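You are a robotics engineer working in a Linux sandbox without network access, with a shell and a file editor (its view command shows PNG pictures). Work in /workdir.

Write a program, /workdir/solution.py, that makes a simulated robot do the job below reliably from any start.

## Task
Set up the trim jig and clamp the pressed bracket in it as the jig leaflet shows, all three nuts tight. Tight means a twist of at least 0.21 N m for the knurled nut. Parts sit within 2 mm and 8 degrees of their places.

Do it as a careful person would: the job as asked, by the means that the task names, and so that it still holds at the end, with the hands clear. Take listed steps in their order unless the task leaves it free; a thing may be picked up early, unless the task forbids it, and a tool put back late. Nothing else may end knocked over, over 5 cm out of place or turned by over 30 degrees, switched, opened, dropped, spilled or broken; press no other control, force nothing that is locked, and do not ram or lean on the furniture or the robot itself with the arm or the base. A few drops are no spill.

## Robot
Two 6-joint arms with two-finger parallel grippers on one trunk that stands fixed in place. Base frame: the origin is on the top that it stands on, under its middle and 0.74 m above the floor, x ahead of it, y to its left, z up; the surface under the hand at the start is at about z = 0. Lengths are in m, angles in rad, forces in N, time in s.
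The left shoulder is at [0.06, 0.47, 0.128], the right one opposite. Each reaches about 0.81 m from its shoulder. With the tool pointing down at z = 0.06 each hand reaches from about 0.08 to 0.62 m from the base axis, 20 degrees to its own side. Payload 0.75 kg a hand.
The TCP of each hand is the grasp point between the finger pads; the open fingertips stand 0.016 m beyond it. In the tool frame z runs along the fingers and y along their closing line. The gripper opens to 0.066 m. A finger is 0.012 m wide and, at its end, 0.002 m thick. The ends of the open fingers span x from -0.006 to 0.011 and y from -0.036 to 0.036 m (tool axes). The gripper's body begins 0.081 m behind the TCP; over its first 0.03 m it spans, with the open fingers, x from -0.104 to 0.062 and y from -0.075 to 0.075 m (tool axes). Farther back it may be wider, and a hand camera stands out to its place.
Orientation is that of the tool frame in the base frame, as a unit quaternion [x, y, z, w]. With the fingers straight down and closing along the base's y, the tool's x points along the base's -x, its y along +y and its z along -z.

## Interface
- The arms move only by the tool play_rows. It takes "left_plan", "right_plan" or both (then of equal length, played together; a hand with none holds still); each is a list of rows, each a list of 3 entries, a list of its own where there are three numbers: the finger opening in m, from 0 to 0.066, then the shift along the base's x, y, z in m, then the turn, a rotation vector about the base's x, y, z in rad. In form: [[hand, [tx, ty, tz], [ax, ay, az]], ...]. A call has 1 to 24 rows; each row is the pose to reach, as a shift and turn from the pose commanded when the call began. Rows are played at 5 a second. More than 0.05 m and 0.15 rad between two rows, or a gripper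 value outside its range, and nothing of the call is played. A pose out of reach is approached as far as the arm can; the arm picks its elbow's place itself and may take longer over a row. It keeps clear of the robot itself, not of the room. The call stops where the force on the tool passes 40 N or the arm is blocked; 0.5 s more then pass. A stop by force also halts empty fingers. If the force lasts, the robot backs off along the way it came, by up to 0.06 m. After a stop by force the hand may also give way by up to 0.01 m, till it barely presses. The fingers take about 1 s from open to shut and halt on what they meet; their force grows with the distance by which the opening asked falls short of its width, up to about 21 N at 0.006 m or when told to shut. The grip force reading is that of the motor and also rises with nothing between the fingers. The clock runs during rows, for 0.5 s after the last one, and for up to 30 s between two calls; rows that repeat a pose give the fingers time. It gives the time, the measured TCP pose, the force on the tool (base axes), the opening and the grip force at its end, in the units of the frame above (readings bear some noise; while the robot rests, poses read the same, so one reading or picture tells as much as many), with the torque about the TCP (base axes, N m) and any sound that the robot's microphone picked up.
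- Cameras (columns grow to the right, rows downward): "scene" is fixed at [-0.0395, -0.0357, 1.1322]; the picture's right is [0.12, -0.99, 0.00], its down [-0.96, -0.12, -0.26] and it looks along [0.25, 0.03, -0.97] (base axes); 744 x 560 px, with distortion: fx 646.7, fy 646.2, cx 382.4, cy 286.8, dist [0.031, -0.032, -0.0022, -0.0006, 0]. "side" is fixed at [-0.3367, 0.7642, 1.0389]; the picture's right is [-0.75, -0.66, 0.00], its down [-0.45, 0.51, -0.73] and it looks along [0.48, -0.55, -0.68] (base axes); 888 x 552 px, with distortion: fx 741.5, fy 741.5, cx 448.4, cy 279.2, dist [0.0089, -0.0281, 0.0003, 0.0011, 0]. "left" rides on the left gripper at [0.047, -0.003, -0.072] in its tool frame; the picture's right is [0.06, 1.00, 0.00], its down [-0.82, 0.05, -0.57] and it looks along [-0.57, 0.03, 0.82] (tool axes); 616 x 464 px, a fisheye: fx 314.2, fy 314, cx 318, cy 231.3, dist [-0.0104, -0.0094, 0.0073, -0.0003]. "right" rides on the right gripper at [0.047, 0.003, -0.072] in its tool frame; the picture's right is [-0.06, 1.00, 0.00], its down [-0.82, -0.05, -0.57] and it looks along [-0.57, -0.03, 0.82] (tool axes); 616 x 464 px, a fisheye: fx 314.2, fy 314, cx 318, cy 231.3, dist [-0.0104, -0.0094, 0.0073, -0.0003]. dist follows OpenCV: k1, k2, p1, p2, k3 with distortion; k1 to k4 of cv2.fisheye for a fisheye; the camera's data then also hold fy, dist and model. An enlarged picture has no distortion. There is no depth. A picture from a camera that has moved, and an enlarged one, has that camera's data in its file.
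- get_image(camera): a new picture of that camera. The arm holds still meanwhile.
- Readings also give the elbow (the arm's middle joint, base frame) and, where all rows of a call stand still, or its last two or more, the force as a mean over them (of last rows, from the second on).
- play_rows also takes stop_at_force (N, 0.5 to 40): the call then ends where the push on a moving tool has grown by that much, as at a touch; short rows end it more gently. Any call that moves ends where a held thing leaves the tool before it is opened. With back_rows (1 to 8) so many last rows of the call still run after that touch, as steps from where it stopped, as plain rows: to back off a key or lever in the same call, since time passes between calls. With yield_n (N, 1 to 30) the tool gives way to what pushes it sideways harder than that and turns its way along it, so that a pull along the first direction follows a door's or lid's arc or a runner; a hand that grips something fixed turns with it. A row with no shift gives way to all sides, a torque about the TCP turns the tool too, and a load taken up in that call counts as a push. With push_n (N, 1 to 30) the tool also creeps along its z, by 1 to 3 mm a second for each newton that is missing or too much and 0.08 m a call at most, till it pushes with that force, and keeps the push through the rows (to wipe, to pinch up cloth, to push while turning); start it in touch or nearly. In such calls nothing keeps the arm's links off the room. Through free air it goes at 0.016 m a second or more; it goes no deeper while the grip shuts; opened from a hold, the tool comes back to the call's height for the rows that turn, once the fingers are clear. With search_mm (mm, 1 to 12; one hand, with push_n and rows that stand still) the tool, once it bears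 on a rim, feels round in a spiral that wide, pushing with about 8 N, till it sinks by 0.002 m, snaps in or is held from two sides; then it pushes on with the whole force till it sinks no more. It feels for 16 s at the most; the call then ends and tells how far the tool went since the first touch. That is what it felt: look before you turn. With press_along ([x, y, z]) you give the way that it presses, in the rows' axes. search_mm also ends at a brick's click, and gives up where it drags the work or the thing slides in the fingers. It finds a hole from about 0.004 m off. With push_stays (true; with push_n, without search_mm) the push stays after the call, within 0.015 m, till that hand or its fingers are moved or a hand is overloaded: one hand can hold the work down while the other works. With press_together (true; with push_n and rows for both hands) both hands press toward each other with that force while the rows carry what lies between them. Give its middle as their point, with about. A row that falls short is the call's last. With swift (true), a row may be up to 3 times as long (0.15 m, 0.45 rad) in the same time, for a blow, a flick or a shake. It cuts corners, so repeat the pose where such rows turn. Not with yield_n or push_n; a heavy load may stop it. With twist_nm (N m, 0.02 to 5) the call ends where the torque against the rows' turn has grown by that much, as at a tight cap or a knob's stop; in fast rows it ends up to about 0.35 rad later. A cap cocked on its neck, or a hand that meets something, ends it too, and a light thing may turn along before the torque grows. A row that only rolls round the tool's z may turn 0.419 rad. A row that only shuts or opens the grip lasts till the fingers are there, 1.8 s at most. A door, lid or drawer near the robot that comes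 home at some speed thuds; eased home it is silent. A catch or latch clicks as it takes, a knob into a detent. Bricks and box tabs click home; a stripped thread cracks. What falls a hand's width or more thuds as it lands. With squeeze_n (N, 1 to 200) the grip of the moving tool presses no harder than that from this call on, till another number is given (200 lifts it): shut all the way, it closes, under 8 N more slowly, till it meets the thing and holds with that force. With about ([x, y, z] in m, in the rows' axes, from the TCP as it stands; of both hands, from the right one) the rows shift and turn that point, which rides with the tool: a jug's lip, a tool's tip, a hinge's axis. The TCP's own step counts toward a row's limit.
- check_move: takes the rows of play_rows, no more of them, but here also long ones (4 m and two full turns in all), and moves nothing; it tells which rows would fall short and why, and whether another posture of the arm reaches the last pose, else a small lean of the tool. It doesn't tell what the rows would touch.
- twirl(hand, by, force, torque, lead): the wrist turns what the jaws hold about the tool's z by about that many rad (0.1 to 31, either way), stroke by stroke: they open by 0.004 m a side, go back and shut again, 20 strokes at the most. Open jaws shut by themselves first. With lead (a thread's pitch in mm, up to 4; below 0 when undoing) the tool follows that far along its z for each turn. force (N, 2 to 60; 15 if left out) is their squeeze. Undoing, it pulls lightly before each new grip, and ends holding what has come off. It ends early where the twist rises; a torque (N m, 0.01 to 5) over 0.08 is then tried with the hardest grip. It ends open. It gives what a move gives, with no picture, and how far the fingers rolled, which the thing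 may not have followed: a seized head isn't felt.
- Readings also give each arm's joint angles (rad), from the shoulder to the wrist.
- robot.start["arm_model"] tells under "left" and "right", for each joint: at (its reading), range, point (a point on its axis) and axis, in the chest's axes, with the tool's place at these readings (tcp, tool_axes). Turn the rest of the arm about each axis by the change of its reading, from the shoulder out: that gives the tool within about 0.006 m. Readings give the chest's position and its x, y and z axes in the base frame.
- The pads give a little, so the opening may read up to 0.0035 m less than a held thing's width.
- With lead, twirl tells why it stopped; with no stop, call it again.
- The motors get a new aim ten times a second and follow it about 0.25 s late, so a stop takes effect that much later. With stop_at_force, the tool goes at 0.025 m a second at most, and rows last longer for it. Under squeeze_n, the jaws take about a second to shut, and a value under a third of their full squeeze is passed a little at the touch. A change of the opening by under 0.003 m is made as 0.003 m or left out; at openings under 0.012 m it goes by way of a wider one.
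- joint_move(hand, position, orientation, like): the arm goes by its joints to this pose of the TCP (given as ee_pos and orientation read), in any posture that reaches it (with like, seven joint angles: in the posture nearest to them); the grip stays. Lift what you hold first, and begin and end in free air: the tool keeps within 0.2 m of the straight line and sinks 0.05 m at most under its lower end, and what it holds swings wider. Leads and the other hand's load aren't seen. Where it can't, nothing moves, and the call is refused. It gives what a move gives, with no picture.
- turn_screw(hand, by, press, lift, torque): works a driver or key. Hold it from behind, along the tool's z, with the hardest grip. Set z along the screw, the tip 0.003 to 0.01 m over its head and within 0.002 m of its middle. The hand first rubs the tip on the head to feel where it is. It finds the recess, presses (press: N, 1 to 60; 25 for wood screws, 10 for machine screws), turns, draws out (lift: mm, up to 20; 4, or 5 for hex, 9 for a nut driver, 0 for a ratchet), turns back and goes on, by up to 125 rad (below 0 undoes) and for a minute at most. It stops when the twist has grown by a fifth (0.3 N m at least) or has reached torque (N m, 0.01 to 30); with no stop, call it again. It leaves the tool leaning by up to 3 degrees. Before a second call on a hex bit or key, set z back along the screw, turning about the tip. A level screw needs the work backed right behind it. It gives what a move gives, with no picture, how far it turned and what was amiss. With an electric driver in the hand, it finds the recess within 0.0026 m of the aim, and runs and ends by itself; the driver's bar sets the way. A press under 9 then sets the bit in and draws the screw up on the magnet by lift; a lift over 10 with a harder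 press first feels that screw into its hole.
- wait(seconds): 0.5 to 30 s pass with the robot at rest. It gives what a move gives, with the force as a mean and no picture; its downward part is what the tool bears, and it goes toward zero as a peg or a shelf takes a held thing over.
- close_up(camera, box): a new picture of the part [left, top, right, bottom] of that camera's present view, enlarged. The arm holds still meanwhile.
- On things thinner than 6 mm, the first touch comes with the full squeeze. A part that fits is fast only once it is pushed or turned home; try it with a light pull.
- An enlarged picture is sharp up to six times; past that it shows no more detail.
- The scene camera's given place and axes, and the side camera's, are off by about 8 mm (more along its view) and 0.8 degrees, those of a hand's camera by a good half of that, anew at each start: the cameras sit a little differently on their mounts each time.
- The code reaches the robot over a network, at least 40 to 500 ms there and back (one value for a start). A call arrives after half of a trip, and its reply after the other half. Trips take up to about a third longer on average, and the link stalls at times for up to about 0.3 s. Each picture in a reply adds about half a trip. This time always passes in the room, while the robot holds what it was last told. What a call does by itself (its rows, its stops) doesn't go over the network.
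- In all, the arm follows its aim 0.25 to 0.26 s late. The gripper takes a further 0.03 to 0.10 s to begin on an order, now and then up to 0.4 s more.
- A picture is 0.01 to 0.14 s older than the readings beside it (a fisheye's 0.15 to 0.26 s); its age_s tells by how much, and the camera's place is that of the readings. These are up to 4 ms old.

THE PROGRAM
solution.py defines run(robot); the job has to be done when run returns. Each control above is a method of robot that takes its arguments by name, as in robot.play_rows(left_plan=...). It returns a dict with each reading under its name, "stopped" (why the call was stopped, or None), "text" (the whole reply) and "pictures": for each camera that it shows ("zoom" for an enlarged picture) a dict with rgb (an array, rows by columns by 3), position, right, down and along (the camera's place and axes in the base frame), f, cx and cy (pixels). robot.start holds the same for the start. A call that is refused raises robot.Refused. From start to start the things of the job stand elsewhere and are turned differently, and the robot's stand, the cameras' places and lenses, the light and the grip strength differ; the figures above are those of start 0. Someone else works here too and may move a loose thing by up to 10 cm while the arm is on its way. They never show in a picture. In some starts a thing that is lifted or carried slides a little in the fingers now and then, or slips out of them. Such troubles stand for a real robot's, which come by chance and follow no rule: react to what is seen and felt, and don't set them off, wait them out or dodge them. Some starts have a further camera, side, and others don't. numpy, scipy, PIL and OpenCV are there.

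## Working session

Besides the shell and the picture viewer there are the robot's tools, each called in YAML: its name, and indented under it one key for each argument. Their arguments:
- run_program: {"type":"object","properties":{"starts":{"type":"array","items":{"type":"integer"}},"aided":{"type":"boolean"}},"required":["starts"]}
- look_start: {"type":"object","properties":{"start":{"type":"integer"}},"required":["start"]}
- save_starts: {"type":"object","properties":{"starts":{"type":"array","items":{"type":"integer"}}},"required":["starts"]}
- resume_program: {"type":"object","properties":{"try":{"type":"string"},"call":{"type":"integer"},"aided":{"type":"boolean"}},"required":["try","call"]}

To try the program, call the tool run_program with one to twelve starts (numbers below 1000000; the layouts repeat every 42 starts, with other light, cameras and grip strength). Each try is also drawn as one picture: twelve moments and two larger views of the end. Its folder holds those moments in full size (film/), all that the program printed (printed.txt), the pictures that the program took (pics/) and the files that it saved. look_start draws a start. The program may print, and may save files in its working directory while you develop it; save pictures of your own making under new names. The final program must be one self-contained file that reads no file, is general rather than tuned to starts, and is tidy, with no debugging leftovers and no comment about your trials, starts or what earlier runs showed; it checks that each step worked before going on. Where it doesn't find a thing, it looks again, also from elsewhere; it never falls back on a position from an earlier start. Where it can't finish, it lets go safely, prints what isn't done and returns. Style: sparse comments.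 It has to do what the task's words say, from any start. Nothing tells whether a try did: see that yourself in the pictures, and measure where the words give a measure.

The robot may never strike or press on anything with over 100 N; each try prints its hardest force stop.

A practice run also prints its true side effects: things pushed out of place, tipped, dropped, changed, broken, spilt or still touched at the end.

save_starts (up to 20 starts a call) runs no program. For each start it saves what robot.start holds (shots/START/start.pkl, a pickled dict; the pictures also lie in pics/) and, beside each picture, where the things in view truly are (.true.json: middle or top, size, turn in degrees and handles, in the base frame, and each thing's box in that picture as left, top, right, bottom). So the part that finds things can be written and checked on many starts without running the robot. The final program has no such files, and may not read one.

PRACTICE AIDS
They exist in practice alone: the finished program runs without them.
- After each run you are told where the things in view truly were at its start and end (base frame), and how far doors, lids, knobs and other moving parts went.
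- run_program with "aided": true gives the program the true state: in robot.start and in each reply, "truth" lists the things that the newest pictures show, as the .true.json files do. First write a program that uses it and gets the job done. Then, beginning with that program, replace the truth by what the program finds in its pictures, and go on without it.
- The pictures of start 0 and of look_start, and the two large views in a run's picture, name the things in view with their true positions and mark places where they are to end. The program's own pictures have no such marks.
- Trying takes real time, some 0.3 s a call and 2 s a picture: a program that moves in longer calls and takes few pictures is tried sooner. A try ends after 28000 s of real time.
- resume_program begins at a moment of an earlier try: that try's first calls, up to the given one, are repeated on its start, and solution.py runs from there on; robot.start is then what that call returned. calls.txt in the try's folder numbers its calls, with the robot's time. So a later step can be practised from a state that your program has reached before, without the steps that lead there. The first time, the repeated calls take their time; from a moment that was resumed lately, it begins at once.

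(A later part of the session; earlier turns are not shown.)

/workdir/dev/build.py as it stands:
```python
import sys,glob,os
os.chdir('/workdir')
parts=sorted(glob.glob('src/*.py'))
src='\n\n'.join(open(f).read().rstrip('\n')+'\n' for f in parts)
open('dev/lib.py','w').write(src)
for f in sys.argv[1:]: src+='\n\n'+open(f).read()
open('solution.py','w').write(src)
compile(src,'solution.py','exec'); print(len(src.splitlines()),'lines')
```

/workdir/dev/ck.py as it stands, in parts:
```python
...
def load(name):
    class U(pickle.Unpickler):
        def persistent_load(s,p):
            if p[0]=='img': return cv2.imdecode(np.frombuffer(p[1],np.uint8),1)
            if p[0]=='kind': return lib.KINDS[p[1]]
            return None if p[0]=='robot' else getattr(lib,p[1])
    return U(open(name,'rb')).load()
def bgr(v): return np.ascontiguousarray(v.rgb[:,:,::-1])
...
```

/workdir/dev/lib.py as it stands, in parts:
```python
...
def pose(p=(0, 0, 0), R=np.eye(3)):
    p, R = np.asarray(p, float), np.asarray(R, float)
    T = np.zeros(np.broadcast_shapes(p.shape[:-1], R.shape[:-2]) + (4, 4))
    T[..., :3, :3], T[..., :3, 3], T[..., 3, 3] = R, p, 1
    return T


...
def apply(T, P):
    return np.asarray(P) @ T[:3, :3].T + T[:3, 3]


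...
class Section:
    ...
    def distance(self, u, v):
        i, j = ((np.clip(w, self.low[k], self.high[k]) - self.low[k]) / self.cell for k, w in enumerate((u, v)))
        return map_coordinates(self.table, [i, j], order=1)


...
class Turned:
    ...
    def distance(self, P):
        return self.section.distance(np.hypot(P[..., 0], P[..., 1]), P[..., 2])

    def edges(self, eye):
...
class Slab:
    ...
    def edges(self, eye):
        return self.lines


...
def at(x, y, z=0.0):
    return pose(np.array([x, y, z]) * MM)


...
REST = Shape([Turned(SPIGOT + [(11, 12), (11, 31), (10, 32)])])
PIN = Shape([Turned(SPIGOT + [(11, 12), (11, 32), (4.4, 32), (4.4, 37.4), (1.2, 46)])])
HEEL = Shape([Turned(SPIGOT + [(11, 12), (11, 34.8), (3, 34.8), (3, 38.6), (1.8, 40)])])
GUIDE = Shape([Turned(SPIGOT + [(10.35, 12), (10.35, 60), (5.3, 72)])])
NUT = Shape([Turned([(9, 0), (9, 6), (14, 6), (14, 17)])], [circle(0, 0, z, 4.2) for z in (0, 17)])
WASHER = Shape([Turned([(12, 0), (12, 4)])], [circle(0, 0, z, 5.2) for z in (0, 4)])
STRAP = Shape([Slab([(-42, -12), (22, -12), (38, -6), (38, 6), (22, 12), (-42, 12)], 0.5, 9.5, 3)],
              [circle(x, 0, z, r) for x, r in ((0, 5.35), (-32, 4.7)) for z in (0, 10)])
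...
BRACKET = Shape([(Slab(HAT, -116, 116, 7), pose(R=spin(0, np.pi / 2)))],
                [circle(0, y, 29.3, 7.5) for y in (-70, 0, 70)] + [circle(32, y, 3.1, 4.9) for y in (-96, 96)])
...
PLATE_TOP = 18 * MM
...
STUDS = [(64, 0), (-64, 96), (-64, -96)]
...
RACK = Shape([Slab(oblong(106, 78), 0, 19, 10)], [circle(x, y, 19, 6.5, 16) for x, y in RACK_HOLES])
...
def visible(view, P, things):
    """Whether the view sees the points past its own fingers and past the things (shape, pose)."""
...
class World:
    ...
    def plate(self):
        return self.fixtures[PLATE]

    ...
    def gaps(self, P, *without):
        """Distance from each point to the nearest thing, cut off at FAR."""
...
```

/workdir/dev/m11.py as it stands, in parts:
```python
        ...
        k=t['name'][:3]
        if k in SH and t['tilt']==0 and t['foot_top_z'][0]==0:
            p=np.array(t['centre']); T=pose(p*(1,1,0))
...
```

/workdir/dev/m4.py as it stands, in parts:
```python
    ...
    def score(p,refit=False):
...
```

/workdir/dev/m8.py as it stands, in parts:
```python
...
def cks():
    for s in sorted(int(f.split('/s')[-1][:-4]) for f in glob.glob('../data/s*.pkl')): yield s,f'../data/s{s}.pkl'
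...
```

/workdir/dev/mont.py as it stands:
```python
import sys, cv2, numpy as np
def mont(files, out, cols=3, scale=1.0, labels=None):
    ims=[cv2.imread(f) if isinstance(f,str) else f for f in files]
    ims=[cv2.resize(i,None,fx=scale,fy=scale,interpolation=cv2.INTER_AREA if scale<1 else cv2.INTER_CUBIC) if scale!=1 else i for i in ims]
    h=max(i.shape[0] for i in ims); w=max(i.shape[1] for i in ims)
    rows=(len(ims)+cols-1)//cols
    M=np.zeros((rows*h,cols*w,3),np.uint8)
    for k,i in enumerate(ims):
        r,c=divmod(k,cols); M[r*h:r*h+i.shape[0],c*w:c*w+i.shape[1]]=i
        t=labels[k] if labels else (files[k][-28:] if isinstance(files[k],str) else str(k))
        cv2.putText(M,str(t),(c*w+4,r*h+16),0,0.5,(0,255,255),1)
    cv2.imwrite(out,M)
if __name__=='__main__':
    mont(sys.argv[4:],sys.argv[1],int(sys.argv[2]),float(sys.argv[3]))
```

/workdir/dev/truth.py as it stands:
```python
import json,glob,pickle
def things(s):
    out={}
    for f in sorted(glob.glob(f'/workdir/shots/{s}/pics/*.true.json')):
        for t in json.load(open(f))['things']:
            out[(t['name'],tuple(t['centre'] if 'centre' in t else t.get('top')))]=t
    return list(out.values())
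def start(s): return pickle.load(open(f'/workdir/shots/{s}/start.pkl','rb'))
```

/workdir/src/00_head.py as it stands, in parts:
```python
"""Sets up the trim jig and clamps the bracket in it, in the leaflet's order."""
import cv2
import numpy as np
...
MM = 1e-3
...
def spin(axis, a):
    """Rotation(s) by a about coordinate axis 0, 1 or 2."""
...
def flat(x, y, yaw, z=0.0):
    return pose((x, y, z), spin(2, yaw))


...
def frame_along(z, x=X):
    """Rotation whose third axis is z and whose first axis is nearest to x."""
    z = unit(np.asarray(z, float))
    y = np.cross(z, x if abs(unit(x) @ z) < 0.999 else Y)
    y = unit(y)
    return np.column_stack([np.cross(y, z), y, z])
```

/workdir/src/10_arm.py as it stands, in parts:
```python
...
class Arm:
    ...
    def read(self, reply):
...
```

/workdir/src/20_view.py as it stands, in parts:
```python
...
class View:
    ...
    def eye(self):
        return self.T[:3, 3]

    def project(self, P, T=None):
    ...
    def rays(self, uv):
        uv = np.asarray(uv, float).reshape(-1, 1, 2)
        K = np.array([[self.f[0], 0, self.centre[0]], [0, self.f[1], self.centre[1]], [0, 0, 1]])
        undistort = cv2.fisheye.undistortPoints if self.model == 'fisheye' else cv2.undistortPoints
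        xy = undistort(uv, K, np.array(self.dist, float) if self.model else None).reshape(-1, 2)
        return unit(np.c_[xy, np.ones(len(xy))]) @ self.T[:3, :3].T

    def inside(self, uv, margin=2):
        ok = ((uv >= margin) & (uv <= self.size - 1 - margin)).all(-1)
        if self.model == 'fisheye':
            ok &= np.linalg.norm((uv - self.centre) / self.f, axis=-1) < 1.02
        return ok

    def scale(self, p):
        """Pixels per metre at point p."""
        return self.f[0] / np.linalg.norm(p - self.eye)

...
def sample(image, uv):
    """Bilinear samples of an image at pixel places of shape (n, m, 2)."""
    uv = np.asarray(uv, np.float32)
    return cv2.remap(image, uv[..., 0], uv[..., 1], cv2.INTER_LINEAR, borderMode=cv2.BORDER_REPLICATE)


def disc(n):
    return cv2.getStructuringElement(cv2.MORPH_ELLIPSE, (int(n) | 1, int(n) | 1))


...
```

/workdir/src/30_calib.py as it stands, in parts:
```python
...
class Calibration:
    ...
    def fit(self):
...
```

View /workdir/v/m1.png

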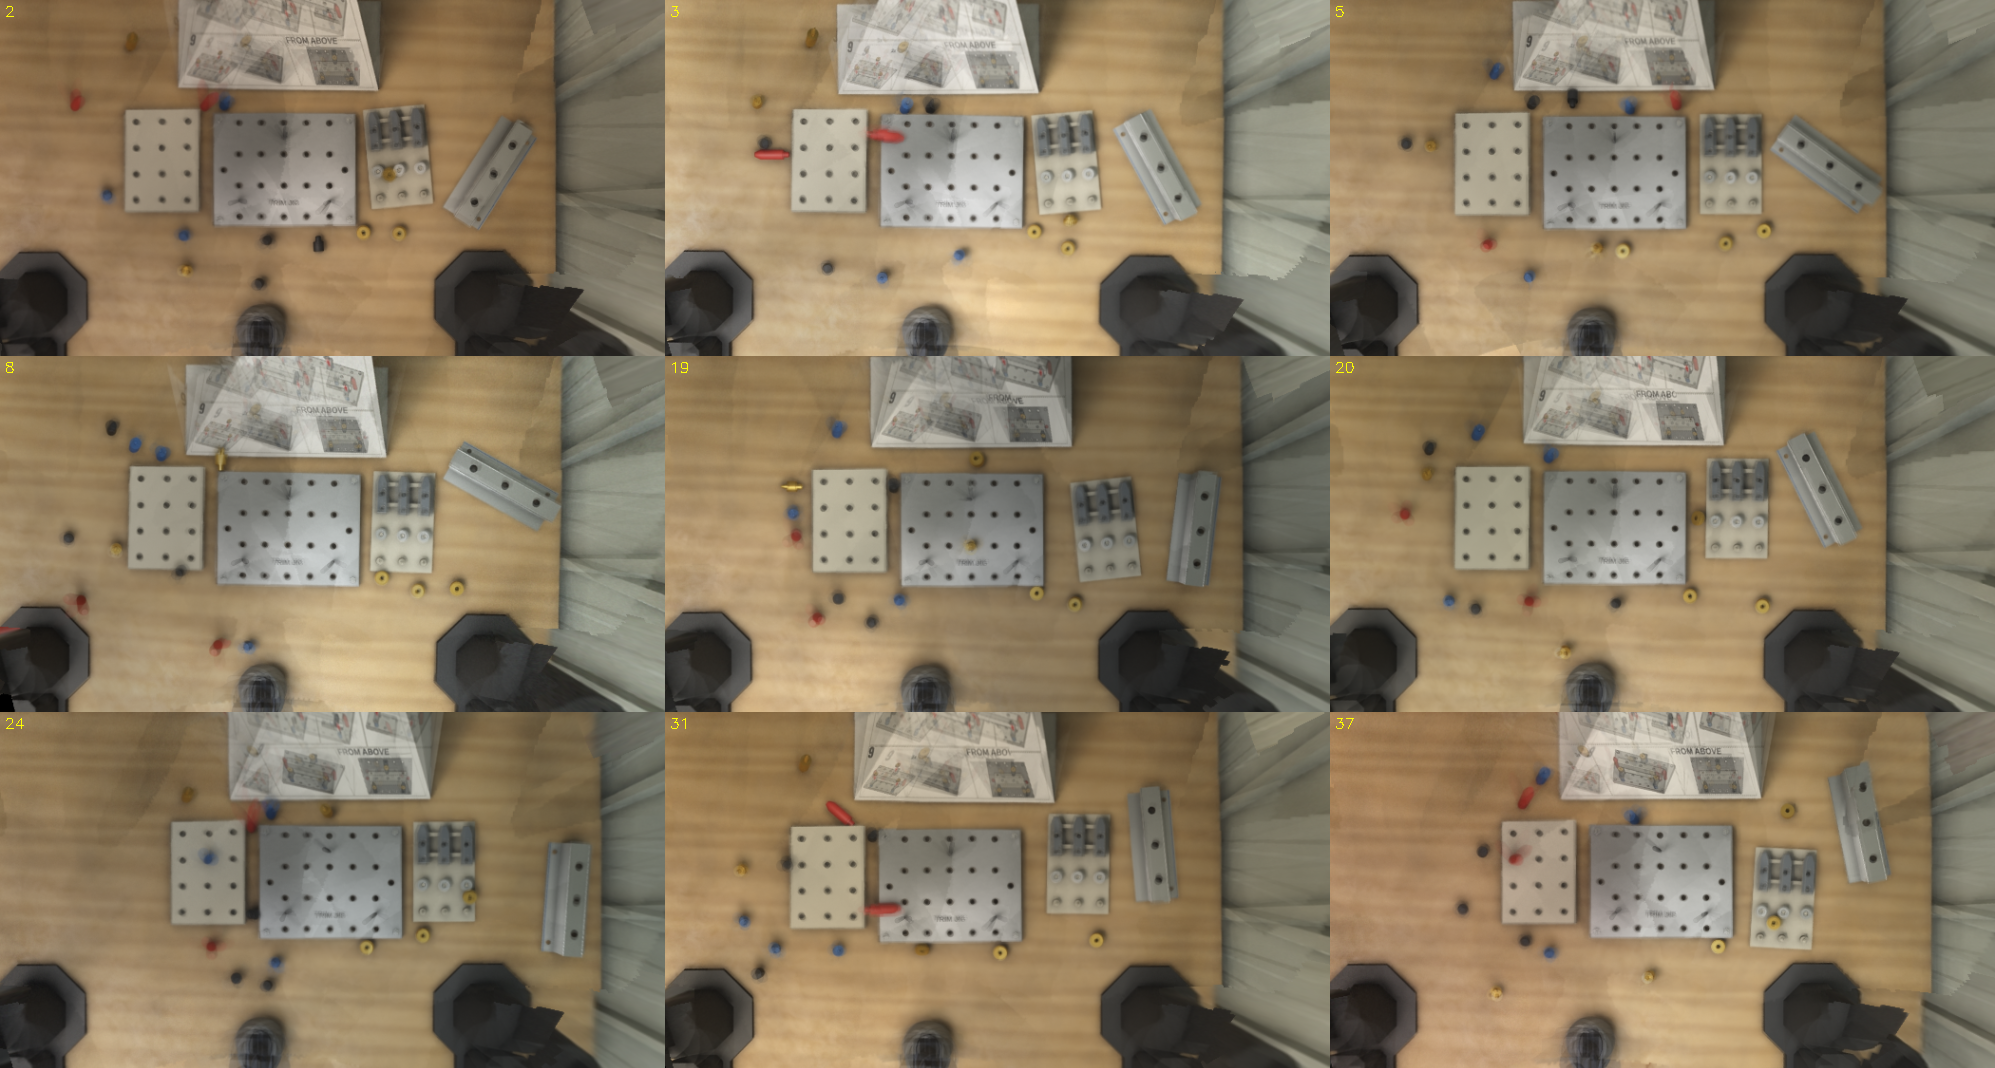

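```bash
cd /workdir; cat > src/35_colour.py <<'EOF'
# ---------------------------------------------------------------- colours

def ramp(x, low, high):
    return np.clip((x - low) / (high - low), 0, 1)


def tones(view):
    """Brightness, redness and blueness of each pixel, as logarithms."""
    L = np.log(cv2.GaussianBlur(view.rgb.astype(np.float32), (0, 0), 0.8) + 8)
    return np.dstack([L.mean(2), L[..., 0] - L[..., 1], L[..., 2] - L[..., 1]])


def free_pixels(view):
    """1 where the picture shows neither the hand's own fingers nor the lens's rim."""
    if 'free' not in view.cache:
        uv = np.stack(np.meshgrid(*(np.arange(3, n, 6.0) for n in view.size)), -1)
        free = visible(view, view.eye + 0.2 * view.rays(uv), []).reshape(uv.shape[:2]).astype(np.uint8)
        view.cache['free'] = cv2.resize(cv2.erode(free, disc(3)), tuple(view.size.tolist())).astype(np.float32)
    return view.cache['free']


def learn_tints(arm, views, plate):
    """Notes how the grey plate and the wooden table look to this hand's camera."""
    grid = np.stack(np.meshgrid(np.linspace(-1, 1, 12), np.linspace(-1, 1, 12), 1.0), -1).reshape(-1, 3)
    on_plate = apply(plate, grid * (0.1, 0.13, PLATE_TOP))
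    on_table = grid * (0.05, 0.3, 0) + (0.14, 0, 0)
    arm.tints = []
    for P in (on_plate, on_table):
        seen = [sample(tones(v), v.project(P[ok])[None])[0] for v in views if (ok := visible(v, P, [])).any()]
        arm.tints.append(np.median(np.vstack(seen), 0))


def colour_map(view, colour):
    """How much each pixel has this colour, from -1 to 1; 0 where it cannot be told."""
    if colour not in view.cache:
        grey, wood = view.arm.tints
        light, red, blue = np.moveaxis(tones(view) - grey * (0, 1, 1), -1, 0)
        wooden = blue / (wood - grey)[2]
        reddish = ramp(red + 0.4 * blue, 0.22, 0.42)
        if colour == 'red':
            chance = reddish
        elif colour == 'blue':
            chance = ramp(blue - red, 0.08, 0.28)
        elif colour == 'brass':
            chance = ramp(wooden, 1.15, 1.55) * (1 - reddish)
        elif colour == 'wood':
            chance = ramp(wooden, 0.5, 0.8) * ramp(wooden, 1.55, 1.25) * (1 - reddish)
        else:
            chance = ramp(wooden, 0.85, 0.55) * ramp(wooden, -0.6, -0.3) * (1 - reddish)
            if colour == 'black':
                chance *= ramp(view.level - light, 0.35, 0.65)
        glare = ramp(view.rgb.max(2), 240, 252) * (colour == 'brass')
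        view.cache[colour] = (np.maximum(2 * chance - 1, glare - 1) * free_pixels(view)).astype(np.float32)
    return view.cache[colour]
EOF
python3 dev/build.py; cd dev; cat > m14.py <<'EOF'
from ck import *
import time
ims=[]
for s,ks in ((8,(7,10)),(24,(0,7)),(37,(8,29)),(31,(8,25))):
    c,views,sc,tr=load(f'../data/s{s}.pkl')
    for a in c.arms: learn_tints(a,[v for v in views if v.arm is a],c.world.plate); print(a.tints)
    print(np.array([np.percentile(tones(v)[...,0][free_pixels(v)>0],60) for v in views]))
    for k in ks:
        v=views[k]; v.level=np.percentile(tones(v)[...,0][free_pixels(v)>0],60)
        m=np.full(v.rgb.shape,200.)*(0.7+0.3*free_pixels(v))[...,None]
        for col,b in dict(red=(0,0,255),blue=(255,0,0),brass=(0,160,255),black=(0,0,0)).items():
            p=np.clip(colour_map(v,col)/2+0.5,0,1)[...,None]*free_pixels(v)[...,None]; m=m*(1-p)+p*np.array(b)
        ims+=[bgr(v),m.astype(np.uint8)]
mont(ims,'../v/m1.png',4,0.75)
EOF
python3 m14.py
```

```text
1079 lines
[array([ 4.77, -0.01, -0.04], dtype=float32), array([ 4.89,  0.15, -0.31], dtype=float32)]
[array([ 5.23, -0.02, -0.01], dtype=float32), array([ 5.2 ,  0.11, -0.23], dtype=float32)]
[4.89 4.98 5.   4.99 4.74 4.82 4.76 4.94 4.8  4.87 4.86 4.96 4.9  4.9  4.9  4.97 4.93 4.97 5.18 5.33 5.21 5.12 5.12 5.27 5.16 5.18 5.23 5.14 5.18 5.07 5.07 5.03 4.99
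 5.09 5.18 5.19]
[array([ 4.68, -0.02, -0.03], dtype=float32), array([ 4.86,  0.16, -0.29], dtype=float32)]
[array([ 4.96, -0.03, -0.01], dtype=float32), array([ 5.  ,  0.13, -0.25], dtype=float32)]
[4.78 4.81 4.81 4.85 4.74 4.71 4.77 4.85 4.9  4.84 4.81 5.01 4.75 4.91 4.85 4.85 4.82 4.82 4.95 5.08 5.03 4.9  4.89 4.9  5.02 4.79 5.01 5.02 4.92 4.93 5.06 4.81 4.87
 4.76 4.84 4.93 4.89]
[array([ 4.76,  0.06, -0.05], dtype=float32), array([ 4.94,  0.23, -0.31], dtype=float32)]
[array([ 5.12,  0.  , -0.04], dtype=float32), array([ 5.14,  0.15, -0.27], dtype=float32)]
[4.89 4.91 4.88 4.92 4.69 4.8  4.88 4.96 5.   4.85 4.92 4.87 4.97 4.91 4.98 5.01 4.93 4.98 5.23 5.12 5.03 4.99 5.01 5.19 4.93 5.25 5.05 5.12 5.06 5.1  4.95 4.98 4.92
 5.03 5.1  5.07]
[array([ 4.83,  0.03, -0.1 ], dtype=float32), array([ 4.97,  0.2 , -0.37], dtype=float32)]
[array([ 4.95,  0.02, -0.06], dtype=float32), array([ 4.97,  0.17, -0.29], dtype=float32)]
[5.   4.92 4.97 5.07 4.86 4.87 4.83 5.04 4.94 4.97 4.99 4.94 4.9  4.96 4.94 4.96 4.99 5.   4.97 4.98 4.95 4.98 4.9  4.97 4.84 5.06 4.98 4.95 4.88 4.91 4.74 4.82 4.8
 4.83 4.93 4.84]
```

View /workdir/v/m1.png

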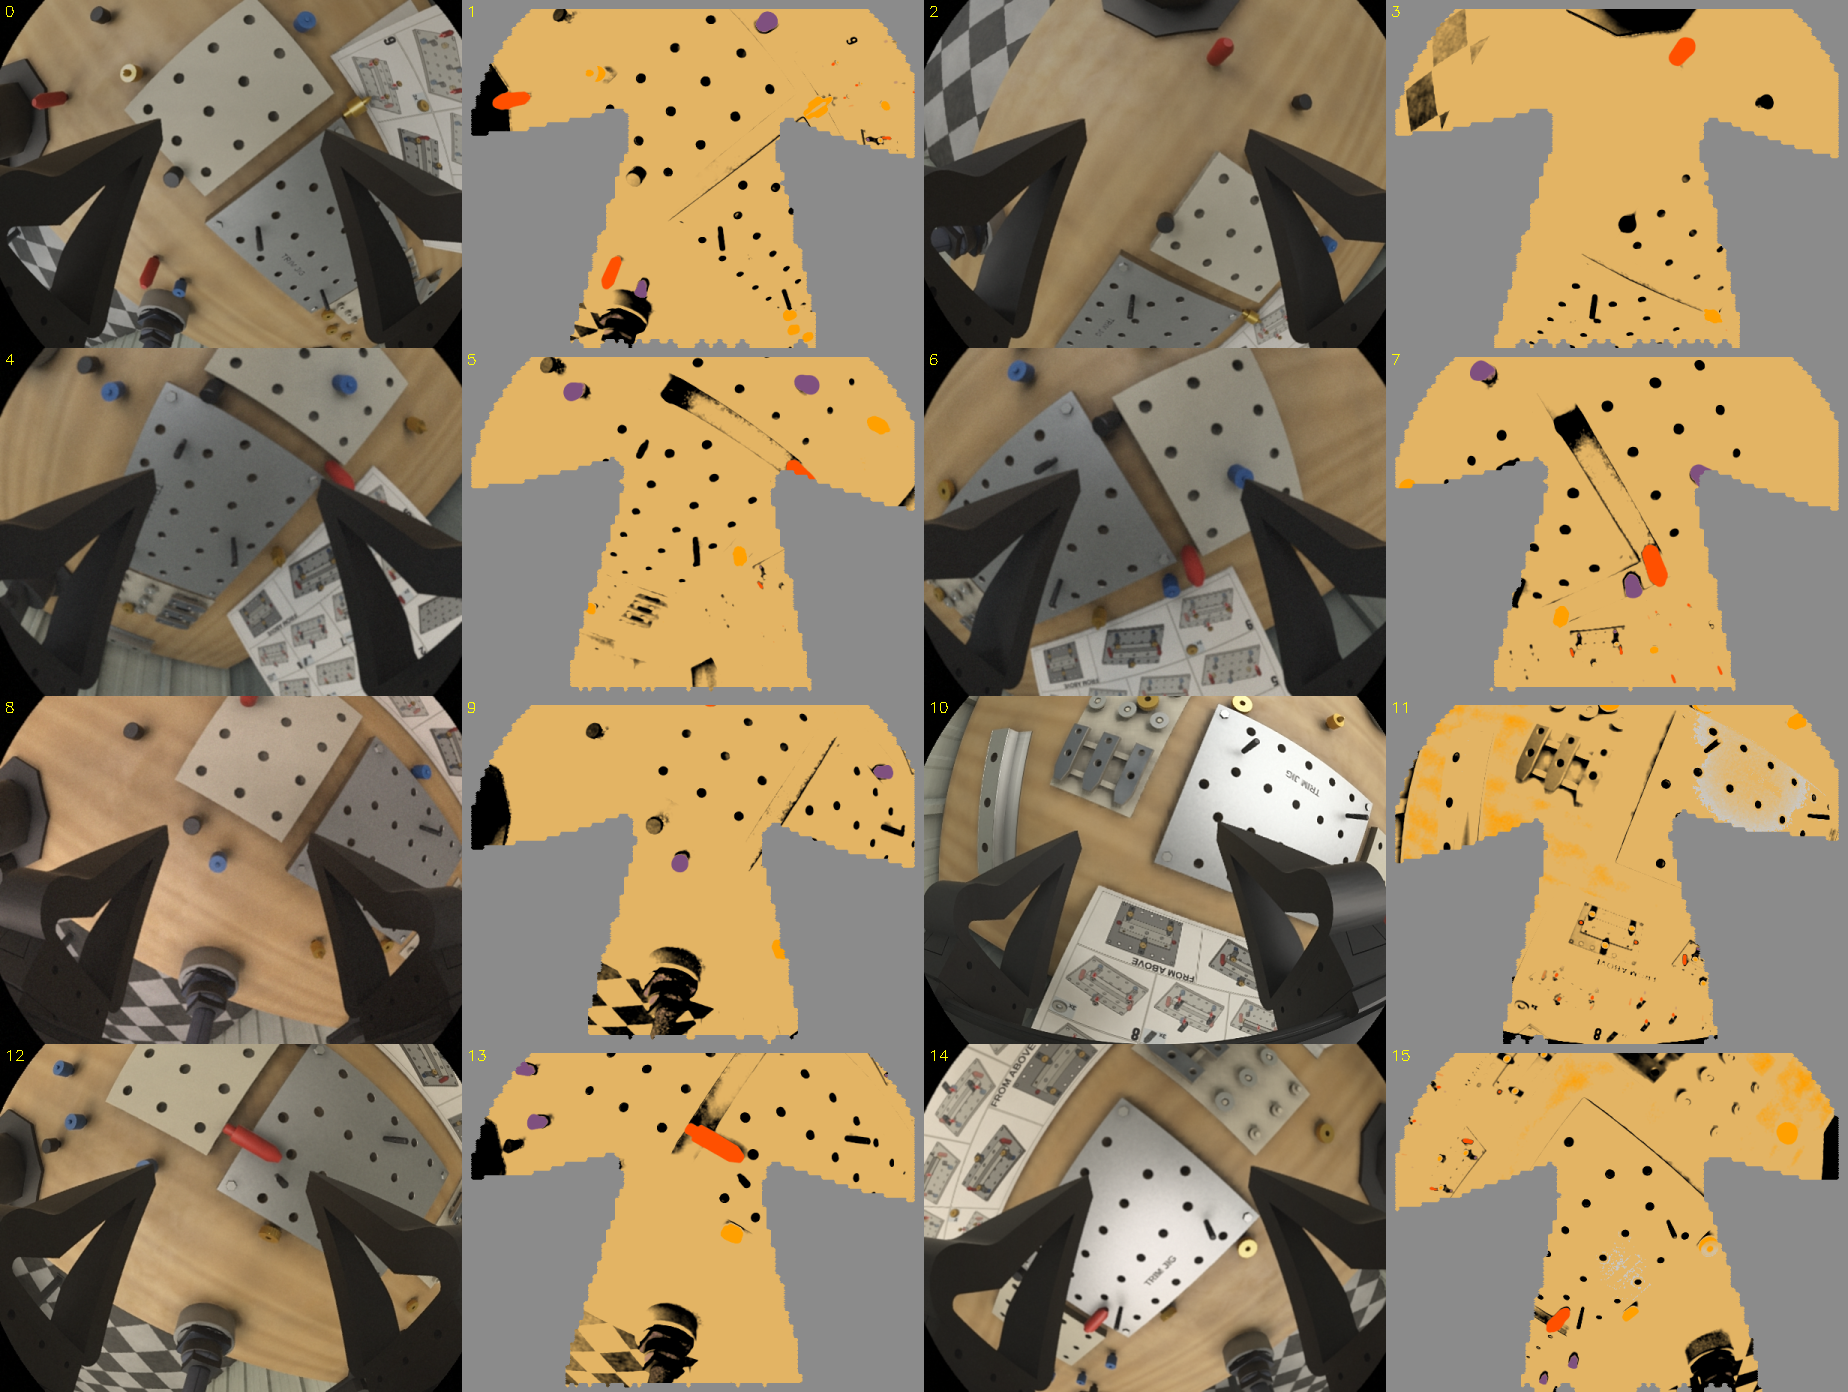

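```bash
cd /workdir; python3 - <<'EOF'
s=open('src/35_colour.py').read()
s=s.replace("glare = ramp(view.rgb.max(2), 240, 252)","glare = ramp(view.rgb.max(2).astype(np.float32), 240, 252)")
s=s.replace("on_table = grid * (0.05, 0.3, 0) + (0.14, 0, 0)","on_table = grid * (0.25, 0.14, 0) + (0.36, 0.42 * arm.side, 0)")
s=s.replace("""        arm.tints.append(np.median(np.vstack(seen), 0))
""","""        arm.tints.append(np.vstack(seen))
    grey, wood = arm.tints
    arm.tints = np.median(grey, 0), np.median(wood[wood[:, 2] < np.percentile(wood[:, 2], 40)], 0)
""")
open('src/35_colour.py','w').write(s)
EOF
python3 dev/build.py; cd dev; cat > m15.py <<'EOF'
from ck import *
from m8 import cks
import truth
SH={'bla':REST,'bra':PIN}
H={k:[np.zeros((200,200)),np.zeros((200,200))] for k in SH}
for s,f in cks():
    c,views,sc,tr=load(f)
    for a in c.arms: learn_tints(a,[v for v in views if v.arm is a],c.world.plate)
    for t in truth.things(s):
        k=t['name'][:3]
        if k in SH and t['tilt']==0 and t['foot_top_z'][0]==0:
            p=np.array(t['centre']); T=pose(p*(1,1,0))
            vs=[v for v in views if np.linalg.norm(p-v.eye)<0.42 and visible(v,p+np.array([(0,0,0.03),(0.025,0,0),(-0.025,0,0),(0,0.025,0),(0,-0.025,0)]),c.world.things()).all()]
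            if len(vs)<3: continue
            T,sup=fit(SH[k],T,vs,[.006,.006,.002,1e-4,1e-4,1e-4])
            if sup<0.45: continue
            P=np.random.uniform(*SH[k].box,(6000,3)); P=apply(T,P[SH[k].distance(P)<0])
            for v in vs:
                m=np.zeros(v.rgb.shape[:2],np.uint8); u=np.clip(v.project(P).round().astype(int),0,v.size-1); m[u[:,1],u[:,0]]=1; m=cv2.morphologyEx(m,cv2.MORPH_CLOSE,disc(5))
                g,w=v.arm.tints; t_=tones(v)-g*(0,1,1); wd=t_[...,2]/(w-g)[2]; dk=w[0]-t_[...,0]
                for i,mm in enumerate((cv2.erode(m,disc(3)),cv2.dilate(m,disc(25))-cv2.dilate(m,disc(5)))):
                    mm=(mm>0)&(free_pixels(v)>0.9)
                    H[k][i]+=np.histogram2d(dk[mm],wd[mm],200,[[-1,2],[-1,4]])[0]
ims=[]
for k in H:
    a,b=[np.log1p(h/h.sum()*3e4) for h in H[k]]; im=np.dstack([b*0,b,a]); im=np.clip(im*55,0,255).astype(np.uint8); im=cv2.resize(im,None,fx=4,fy=4,interpolation=cv2.INTER_NEAREST)
    for x in np.arange(-1,4,.5): im[::4,int((x+1)/5*800)]=200; cv2.putText(im,str(x),(int((x+1)/5*800),790),0,.4,(255,255,255))
    for y in np.arange(-1,2,.25): im[int((y+1)/3*800),::4]=200; cv2.putText(im,str(y),(0,int((y+1)/3*800)),0,.4,(255,255,255))
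    ims.append(im)
mont(ims,'../v/m1.png',2,0.8)
EOF
python3 m15.py
```

```text
1081 lines
```

View /workdir/v/m1.png

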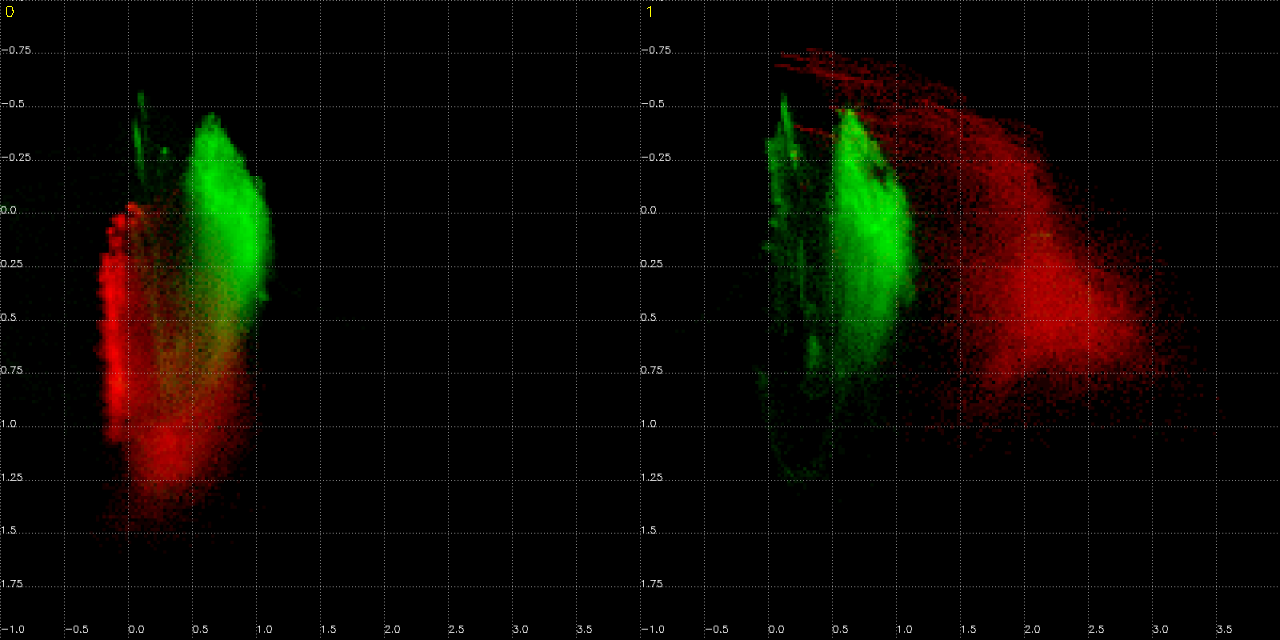

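```bash
cd /workdir; python3 - <<'EOF'
s=open('src/35_colour.py').read()
i=s.index("def colour_map")
s=s[:i]+'''def colour_map(view, colour):
    """How much each pixel has this colour, from -1 to 1; 0 where it cannot be told."""
    if colour not in view.cache:
        grey, wood = view.arm.tints
        light, red, blue = np.moveaxis(tones(view) - grey * np.float32((0, 1, 1)), -1, 0)
        wooden = blue / (wood - grey)[2]
        reddish, bluish = ramp(red + 0.4 * blue, 0.22, 0.42), ramp(blue - red, 0.08, 0.28)
        if colour == 'red':
            chance = reddish
        elif colour == 'blue':
            chance = bluish
        elif colour == 'brass':
            chance = np.maximum(ramp(wooden, 1.15, 1.5) * (1 - reddish), ramp(wood[0] - light, -0.35, -0.5) / 2)
        elif colour == 'wood':
            chance = ramp(wooden, 0.35, 0.6) * ramp(wooden, 1.5, 1.2) * (1 - reddish)
        elif colour == 'grey':
            chance = ramp(wooden, 0.6, 0.35) * (1 - reddish) * (1 - bluish)
        else:
            size = int(min(0.04 * view.f[0] / view.eye[2], 400))
            around = cv2.morphologyEx(np.ascontiguousarray(light), cv2.MORPH_CLOSE, np.ones((size, size), np.uint8))
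            chance = ramp(around - light - 0.55 * np.maximum(wooden, 0), 0.15, 0.42) * (1 - reddish) * (1 - bluish)
        view.cache[colour] = ((2 * chance - 1) * free_pixels(view)).astype(np.float32)
    return view.cache[colour]
'''
open('src/35_colour.py','w').write(s)
EOF
cat > src/42_kinds.py <<'EOF'
# ---------------------------------------------------------------- the kinds of parts

class Kind:
    """A kind of part. Its seats are given in the plate's frame, in mm."""

    def __init__(self, name, shape, colour, mass, seats):
        self.name, self.shape, self.colour, self.mass = name, shape, colour, mass
        self.seats = [at(*seat[:3]) @ flat(0, 0, np.radians(seat[3]) if seat[3:] else 0) for seat in seats]
        self.round = isinstance(shape.solids[0][0], Turned)
        step = max(shape.radius / 25, 0.8 * MM)
        grid = np.stack(np.meshgrid(*(np.arange(a + step / 2, b, step) for a, b in shape.box.T)), -1).reshape(-1, 3)
        self.body = grid[shape.distance(grid) < 0]
        self.centre = self.body.mean(0)
        lines = shape.edges(np.array([1.0, 0, 0]))[:, :3]
        if self.round:
            lines = np.vstack([lines @ spin(2, a) for a in np.arange(4) * np.pi / 4])
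        self.skin = lines[np.unique(np.floor(lines / (4 * MM)), axis=0, return_index=True)[1]]


RESTS = Kind('rest button', REST, 'black', 0.07, [(32, 0, 6), (-32, 96, 6), (-32, -96, 6)])
PINS = Kind('locating pin', PIN, 'brass', 0.08, [(32, 96, 6), (32, -96, 6)])
HEELS = Kind('heel post', HEEL, 'blue', 0.07, [(96, 0, 6), (-96, 96, 6), (-96, -96, 6)])
GUIDES = Kind('guide post', GUIDE, 'red', 0.06, [(0, 128, 6), (0, -128, 6)])
BRACKETS = Kind('bracket', BRACKET, 'grey', 0.25, [(0, 0, 38)])
STRAPS = Kind('strap', STRAP, 'grey', 0.06, [(x, y, 41, 180 * (x > 0)) for x, y in STUDS])
WASHERS = Kind('washer', WASHER, 'grey', 0.01, [(x, y, 51) for x, y in STUDS])
NUTS = Kind('nut', NUT, 'brass', 0.04, [(x, y, 55) for x, y in STUDS])
ORDER = [RESTS, PINS, HEELS, GUIDES, BRACKETS, STRAPS, WASHERS, NUTS]
EOF
cat > src/45_find.py <<'EOF'
# ---------------------------------------------------------------- finding things

TABLE_LOW, TABLE_HIGH = np.array([-0.08, -0.9]), np.array([0.7, 0.56])
PATCH_CELL = 1.5 * MM


def level_grid(low, high, z, cell):
    xs, ys = (np.arange(a, b, cell) for a, b in zip(low, high))
    return np.stack(np.broadcast_arrays(xs[:, None], ys[None], z), -1)


def pooled(views, P, values):
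    """The mean over the views of values(view, pixels) at a grid of points; near, steep views count most."""
    total, weights = 0, np.full(P.shape[:2], 0.05, np.float32)
    for view in views:
        d = P - view.eye
        distance = np.linalg.norm(d, axis=2)
        near = distance < 0.5
        if not near.any():
            continue
        uv = view.project(P).astype(np.float32)
        weight = (sample(free_pixels(view), uv) > 0.99) * view.inside(uv) * ramp(distance, 0.5, 0.3) * d[..., 2] ** 2 / distance ** 2
        weight = weight.astype(np.float32)
        total, weights = total + values(view, uv) * weight[..., None], weights + weight
    return total / weights[..., None]


def peaks(score, floor, apart):
    """Index pairs of the local maxima above a floor, best first."""
    found = np.argwhere((score >= grey_dilation(score, (apart, apart))) & (score > floor))
    return found[np.argsort(-score[tuple(found.T)])]


def coloured_spots(views, world, colours, low, high):
    """For each colour, the places at which most views see it."""
    cell, levels = 4 * MM, np.array([11, 19, 27, 35, 43, 55]) * MM
    stacks = {view: np.dstack([cv2.GaussianBlur(colour_map(view, c), (0, 0), 1.5) for c in colours]) for view in views}
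    votes = []
    for z in levels:
        P = level_grid(low, high, z, cell)
        vote = pooled(views, P, lambda view, uv: np.atleast_3d(sample(stacks[view], uv)))
        vote[world.gaps(P) < 4 * MM] = -1
        votes.append(np.atleast_3d(cv2.GaussianBlur(vote, (0, 0), 1.0)))
    votes = np.array(votes)
    return {colour: [np.r_[low + cell * ij, levels[votes[:, ij[0], ij[1], k].argmax()]]
                     for ij in peaks(votes[..., k].max(0), -0.25, 5)[:12]] for k, colour in enumerate(colours)}


def nearest_views(views, p, count, things=()):
    """The views that see the place best."""
    around = p + np.vstack([np.eye(3), -np.eye(3)[:2]]) * 0.012
    worth = [np.sqrt(view.scale(p)) * visible(view, around, things).mean() ** 2
             if view.inside(view.project(p), 8) and np.linalg.norm(p - view.eye) < 0.5 else 0 for view in views]
    return [views[i] for i in np.argsort(worth)[::-1][:count] if worth[i] > 0.3 * max(worth)]


@cache
def silhouette(kind, degrees):
    """The kind's silhouette when its axis leans by that much from the line of sight, toward the columns."""
    half = int(kind.shape.radius * 1.2 / PATCH_CELL) + 1
    uv = ((kind.body - kind.centre) @ spin(1, np.radians(degrees)).T)[:, :2] / PATCH_CELL + half
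    fine = np.zeros((3 * (2 * half + 1),) * 2, np.uint8)
    fine[tuple(np.round(uv[:, ::-1] * 3 + 1).astype(int).T)] = 1
    fine = cv2.morphologyEx(fine, cv2.MORPH_CLOSE, disc(5))
    return cv2.resize(fine.astype(np.float32), (2 * half + 1,) * 2, interpolation=cv2.INTER_AREA)


def directions():
    rings = [(0, 1), (15, 6), (30, 12), (45, 18), (60, 20), (75, 24), (90, 24), (108, 20), (126, 16), (145, 10), (180, 1)]
    return np.array([spin(2, 2 * np.pi * k / n) @ spin(1, np.radians(tilt)) @ Z for tilt, n in rings for k in range(n)])


def silhouette_poses(kind, p, views, things):
    """For each direction of a round part's axis, its best pose near p and the share of its colour found there."""
    size, slack = silhouette(kind, 0).shape[0], 12
    line = (np.arange(size + 2 * slack) - size // 2 - slack) * PATCH_CELL
    shifts = np.stack(np.meshgrid(*[np.arange(-5, 6) * 2 * MM] * 3), -1).reshape(-1, 3)
    axes = directions()
    scores, areas = np.zeros((len(axes), len(shifts))), np.zeros(len(axes))
    for view in views:
        R = frame_along(p - view.eye)
        P = p + line[None, :, None] * R[:, 0] + line[:, None, None] * R[:, 1]
        before = P[::3, ::3] - R[:, 2] * 0.008
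        seen = (visible(view, before.reshape(-1, 3), things) | (before[..., 2].ravel() < 0)).reshape(before.shape[:2])
        seen = cv2.resize(seen.astype(np.float32), P.shape[:2])
        patch = sample(colour_map(view, kind.colour), view.project(P))
        patch = np.where(patch > 0, patch, patch * (0.3 + 0.7 * seen)) * view.inside(view.project(P))
        places = (shifts @ R[:, :2] / PATCH_CELL + slack)[None]
        for i, (x, y, z) in enumerate(axes @ R):
            upright = silhouette(kind, int(np.round(np.degrees(np.arccos(np.clip(z, -1, 1))) / 6) * 6))
            turned = cv2.warpAffine(upright, cv2.getRotationMatrix2D((size // 2,) * 2, -np.degrees(np.arctan2(y, x)), 1),
                                    (size, size))
            scores[i] += sample(cv2.matchTemplate(patch.astype(np.float32), turned, cv2.TM_CCORR), places)[0]
            areas[i] += upright.sum()
    R = np.array([frame_along(axis) for axis in axes])
    return pose(p + shifts[scores.argmax(1)] - R @ kind.centre, R), scores.max(1) / len(views), scores.max(1) / areas
EOF
sed -i 's/^import cv2$/from functools import cache\n\nimport cv2/' src/00_head.py
python3 dev/build.py; cd dev; cat > m16.py <<'EOF'
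from ck import *
from m8 import cks
import time,sys
for s in (24,8):
    c,views,sc,tr=load(f'../data/s{s}.pkl'); W=c.world
    for a in c.arms: learn_tints(a,[v for v in views if v.arm is a],c.world.plate)
    W.fixtures[RACK]=W.plate@at(15,262)
    t=time.time(); spots=coloured_spots(views,W,['black','brass','blue','red'],TABLE_LOW,TABLE_HIGH); print(time.time()-t)
    for k in (RESTS,PINS,NUTS,HEELS,GUIDES):
        for p in spots[k.colour]:
            t=time.time(); vs=nearest_views(views,p,7,W.things())
            if len(vs)<2: print(k.name,p*1e3,'few'); continue
            T,sc_,sh=silhouette_poses(k,p,vs,W.things()); i=sc_.argmax()
            print(k.name,p*1e3,len(vs),apply(T[i],k.shape.middle)*1e3,T[i,:3,2],'%.0f %.2f up %.0f'%(sc_[i],sh[i],sc_[0]),round(time.time()-t,1))
EOF
python3 m16.py
```

```text
1212 lines
4.595592260360718
rest button [276.  20.  19.] 7 [280.8   20.08  16.12] [-0.77 -0.56 -0.31] 261 0.96 up 206 0.5
rest button [-60.  92.  27.] 4 [-67.08  88.45  17.03] [-0.26  0.97  0.  ] 249 0.91 up 196 0.3
rest button [ -8. 400.  55.] 2 [-13.03 409.01  51.2 ] [0.82 0.27 0.5 ] 277 1.00 up 255 0.1
rest button [140.  52.  19.] 7 [139.97  51.97  15.33] [0. 0. 1.] 182 0.73 up 182 0.4
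rest button [-80. 344.  55.] few
rest button [  4. 412.  55.] 2 [ -5.08 417.55  52.97] [-0.26 -0.97  0.  ] 276 1.00 up 256 0.1
rest button [ -68. -260.   55.] few
rest button [-68. 232.  55.] few
rest button [124. -16.  11.] 7 [123.97 -16.03  15.33] [0. 0. 1.] 175 0.74 up 175 0.5
rest button [692. 480.  55.] few
rest button [ -68. -136.   11.] 4 [ -79.01 -133.03   -0.81] [0.27 0.82 0.5 ] 48 0.19 up -14 0.3
rest button [ -80. -172.   55.] 4 [ -87.08 -183.76   64.08] [0.84 0.48 0.26] 20 0.09 up -15 0.2
locating pin [ 312. -440.   19.] 7 [ 310.23 -438.57   20.49] [0.12 0.7  0.71] 201 0.88 up 185 0.5
locating pin [516. 156.  27.] 7 [517.97 155.97  23.08] [0. 0. 1.] 222 0.84 up 222 0.5
locating pin [ 484. -140.   27.] 7 [ 485.97 -142.03   23.08] [0. 0. 1.] 199 0.75 up 199 0.6
locating pin [ 232. -344.   11.] 7 [ 228.78 -341.97    9.31] [-0.57  0.   -0.82] 189 0.82 up 184 0.6
locating pin [ 200. -220.   11.] 7 [ 202.78 -223.97   11.31] [-0.57  0.   -0.82] 178 0.71 up 159 0.7
locating pin [ 404. -888.   11.] few
locating pin [ 420. -872.   11.] few
locating pin [ 420. -868.   11.] few
locating pin [ 420. -864.   11.] few
locating pin [ 408. -896.   11.] few
locating pin [ 408. -892.   11.] few
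locating pin [ 408. -888.   11.] few
nut [ 312. -440.   19.] 7 [ 309.84 -441.06   17.88] [0.12 0.7  0.71] 223 0.78 up 217 0.5
nut [516. 156.  27.] 7 [516.82 155.1   21.46] [ 0.77  0.56 -0.31] 193 0.73 up 179 0.5
nut [ 484. -140.   27.] 7 [ 485.63 -140.49   21.03] [ 0.26 -0.97  0.  ] 177 0.74 up 161 0.5
nut [ 232. -344.   11.] 7 [ 230.03 -342.75    9.64] [0.   0.5  0.87] 223 0.78 up 220 0.5
nut [ 200. -220.   11.] 7 [ 204.42 -224.64    9.65] [-0.25  0.43  0.87] 209 0.73 up 207 0.5
nut [ 404. -888.   11.] few
nut [ 420. -872.   11.] few
nut [ 420. -868.   11.] few
nut [ 420. -864.   11.] few
nut [ 408. -896.   11.] few
nut [ 408. -892.   11.] few
nut [ 408. -888.   11.] few
heel post [384. 112.  35.] 7 [385.99 111.99  29.75] [0. 0. 1.] 175 0.68 up 175 0.6
heel post [484. -20.  27.] 7 [483.99 -22.01  21.75] [0. 0. 1.] 197 0.69 up 197 0.6
heel post [172. -32.  27.] 7 [171.99 -32.01  25.75] [0. 0. 1.] 135 0.55 up 135 0.6
heel post [ 408. -872.   11.] few
heel post [ 404. -852.   11.] few
heel post [ 408. -900.   11.] few
heel post [ 420. -860.   11.] few
heel post [ 420. -856.   11.] few
heel post [ 408. -888.   11.] few
heel post [ 408. -884.   11.] few
heel post [ 408. -880.   11.] few
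heel post [ 408. -876.   11.] few
guide post [204. 104.  43.] 7 [204.1  104.1   41.31] [0. 0. 1.] 267 0.88 up 267 0.7
guide post [452.  20.  19.] 7 [456.1   19.9   30.69] [ 0.  0. -1.] 327 0.79 up 312 0.8
guide post [ 408. -872.   11.] few
guide post [ 404. -852.   11.] few
guide post [ 408. -900.   11.] few
guide post [ 408. -896.   11.] few
guide post [ 420. -856.   11.] few
guide post [ 408. -888.   11.] few
guide post [ 408. -884.   11.] few
guide post [ 408. -880.   11.] few
guide post [ 408. -876.   11.] few
guide post [ 404. -856.   11.] few
4.684611797332764
rest button [-12. 396.  55.] 2 [ -9.08 409.55  50.97] [-0.26 -0.97  0.  ] 276 1.00 up 255 0.1
rest button [-56. 120.  35.] 4 [-64.03 121.53  24.03] [-0.   -0.97  0.26] 231 0.84 up 193 0.3
rest button [316. 404.  19.] 7 [315.97 403.97  15.33] [0. 0. 1.] 167 0.76 up 167 0.5
rest button [244. 172.  27.] 7 [243.97 169.97  23.33] [0. 0. 1.] 173 0.74 up 173 0.4
rest button [540. 316.  27.] 6 [542.92 313.97  17.45] [-0.26  0.    0.97] 143 0.61 up 141 0.4
rest button [ -68. -236.   55.] few
rest button [-68. 256.  55.] few
rest button [-80. 356.  55.] few
rest button [-80. 376.  43.] few
rest button [ 16. 404.  55.] 3 [  2.45 412.92  54.97] [ 0.97 -0.26  0.  ] 193 0.72 up 175 0.2
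rest button [-80. 180.  55.] 2 [-92.07 175.2   66.15] [ 0.56  0.77 -0.31] 215 0.78 up 183 0.1
rest button [696. 396.  55.] few
locating pin [ 212. -416.   11.] 6 [ 210.43 -412.61   11.78] [-0.75 -0.31 -0.59] 219 0.88 up 207 0.5
locating pin [ 236. -256.   11.] 7 [ 232.24 -256.49   11.01] [ 0.13 -0.22  0.97] 206 0.86 up 198 0.6
locating pin [296. 304.  11.] 7 [293.97 303.97  21.08] [0. 0. 1.] 123 0.57 up 123 0.5
locating pin [ 204. -328.   11.] 7 [ 204.78 -331.97    7.31] [-0.57  0.   -0.82] 146 0.63 up 142 0.5
locating pin [476.  80.  19.] 7 [480.    85.97  13.57] [0.97 0.   0.26] 141 0.49 up 112 0.6
locating pin [ 372. -868.   11.] few
locating pin [ 372. -900.   11.] few
locating pin [ 372. -896.   11.] few
locating pin [ 372. -892.   11.] few
locating pin [ 372. -888.   11.] few
locating pin [ 368. -888.   11.] few
locating pin [ 368. -884.   11.] few
nut [ 212. -416.   11.] 6 [ 209.83 -414.32    7.49] [0.13 0.22 0.97] 259 0.90 up 255 0.4
nut [ 236. -256.   11.] 7 [ 231.75 -253.17   14.29] [ 0.18 -0.55 -0.82] 241 0.84 up 238 0.5
nut [296. 304.  11.] 7 [294.03 303.55  21.03] [-0. -1.  0.] 111 0.48 up 98 0.4
nut [ 204. -328.   11.] 7 [ 206.51 -328.87   13.93] [-0.31 -0.75 -0.59] 176 0.64 up 175 0.4
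nut [476.  80.  19.] 7 [477.57  87.4   13.51] [ 0.29 -0.9  -0.31] 130 0.53 up 118 0.5
nut [ 372. -868.   11.] few
nut [ 372. -900.   11.] few
nut [ 372. -896.   11.] few
nut [ 372. -892.   11.] few
nut [ 372. -888.   11.] few
nut [ 368. -888.   11.] few
nut [ 368. -884.   11.] few
heel post [504. 268.  27.] 6 [505.99 265.99  21.75] [0. 0. 1.] 188 0.68 up 188 0.4
heel post [488. 208.  27.] 7 [487.99 209.99  21.75] [0. 0. 1.] 186 0.68 up 186 0.5
heel post [88. 28. 27.] 7 [87.67 25.99 23.8 ] [0.26 0.   0.97] 135 0.56 up 130 0.6
heel post [ 368. -872.   11.] few
heel post [ 384. -888.   11.] few
heel post [ 372. -896.   11.] few
heel post [ 372. -892.   11.] few
heel post [ 372. -888.   11.] few
heel post [ 372. -884.   11.] few
heel post [ 372. -880.   11.] few
heel post [ 372. -876.   11.] few
heel post [ 372. -872.   11.] few
guide post [184. 376.  43.] 7 [184.1  377.9   38.69] [ 0.  0. -1.] 334 0.89 up 331 0.8
guide post [92. 92. 43.] 7 [92.1  89.9  40.69] [ 0.  0. -1.] 306 0.84 up 303 0.7
guide post [ 368. -872.   11.] few
guide post [ 384. -888.   11.] few
guide post [ 372. -896.   11.] few
guide post [ 372. -892.   11.] few
guide post [ 372. -888.   11.] few
guide post [ 372. -884.   11.] few
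guide post [ 372. -880.   11.] few
guide post [ 372. -876.   11.] few
guide post [ 368. -876.   11.] few
guide post [ 384. -892.   11.] few
```

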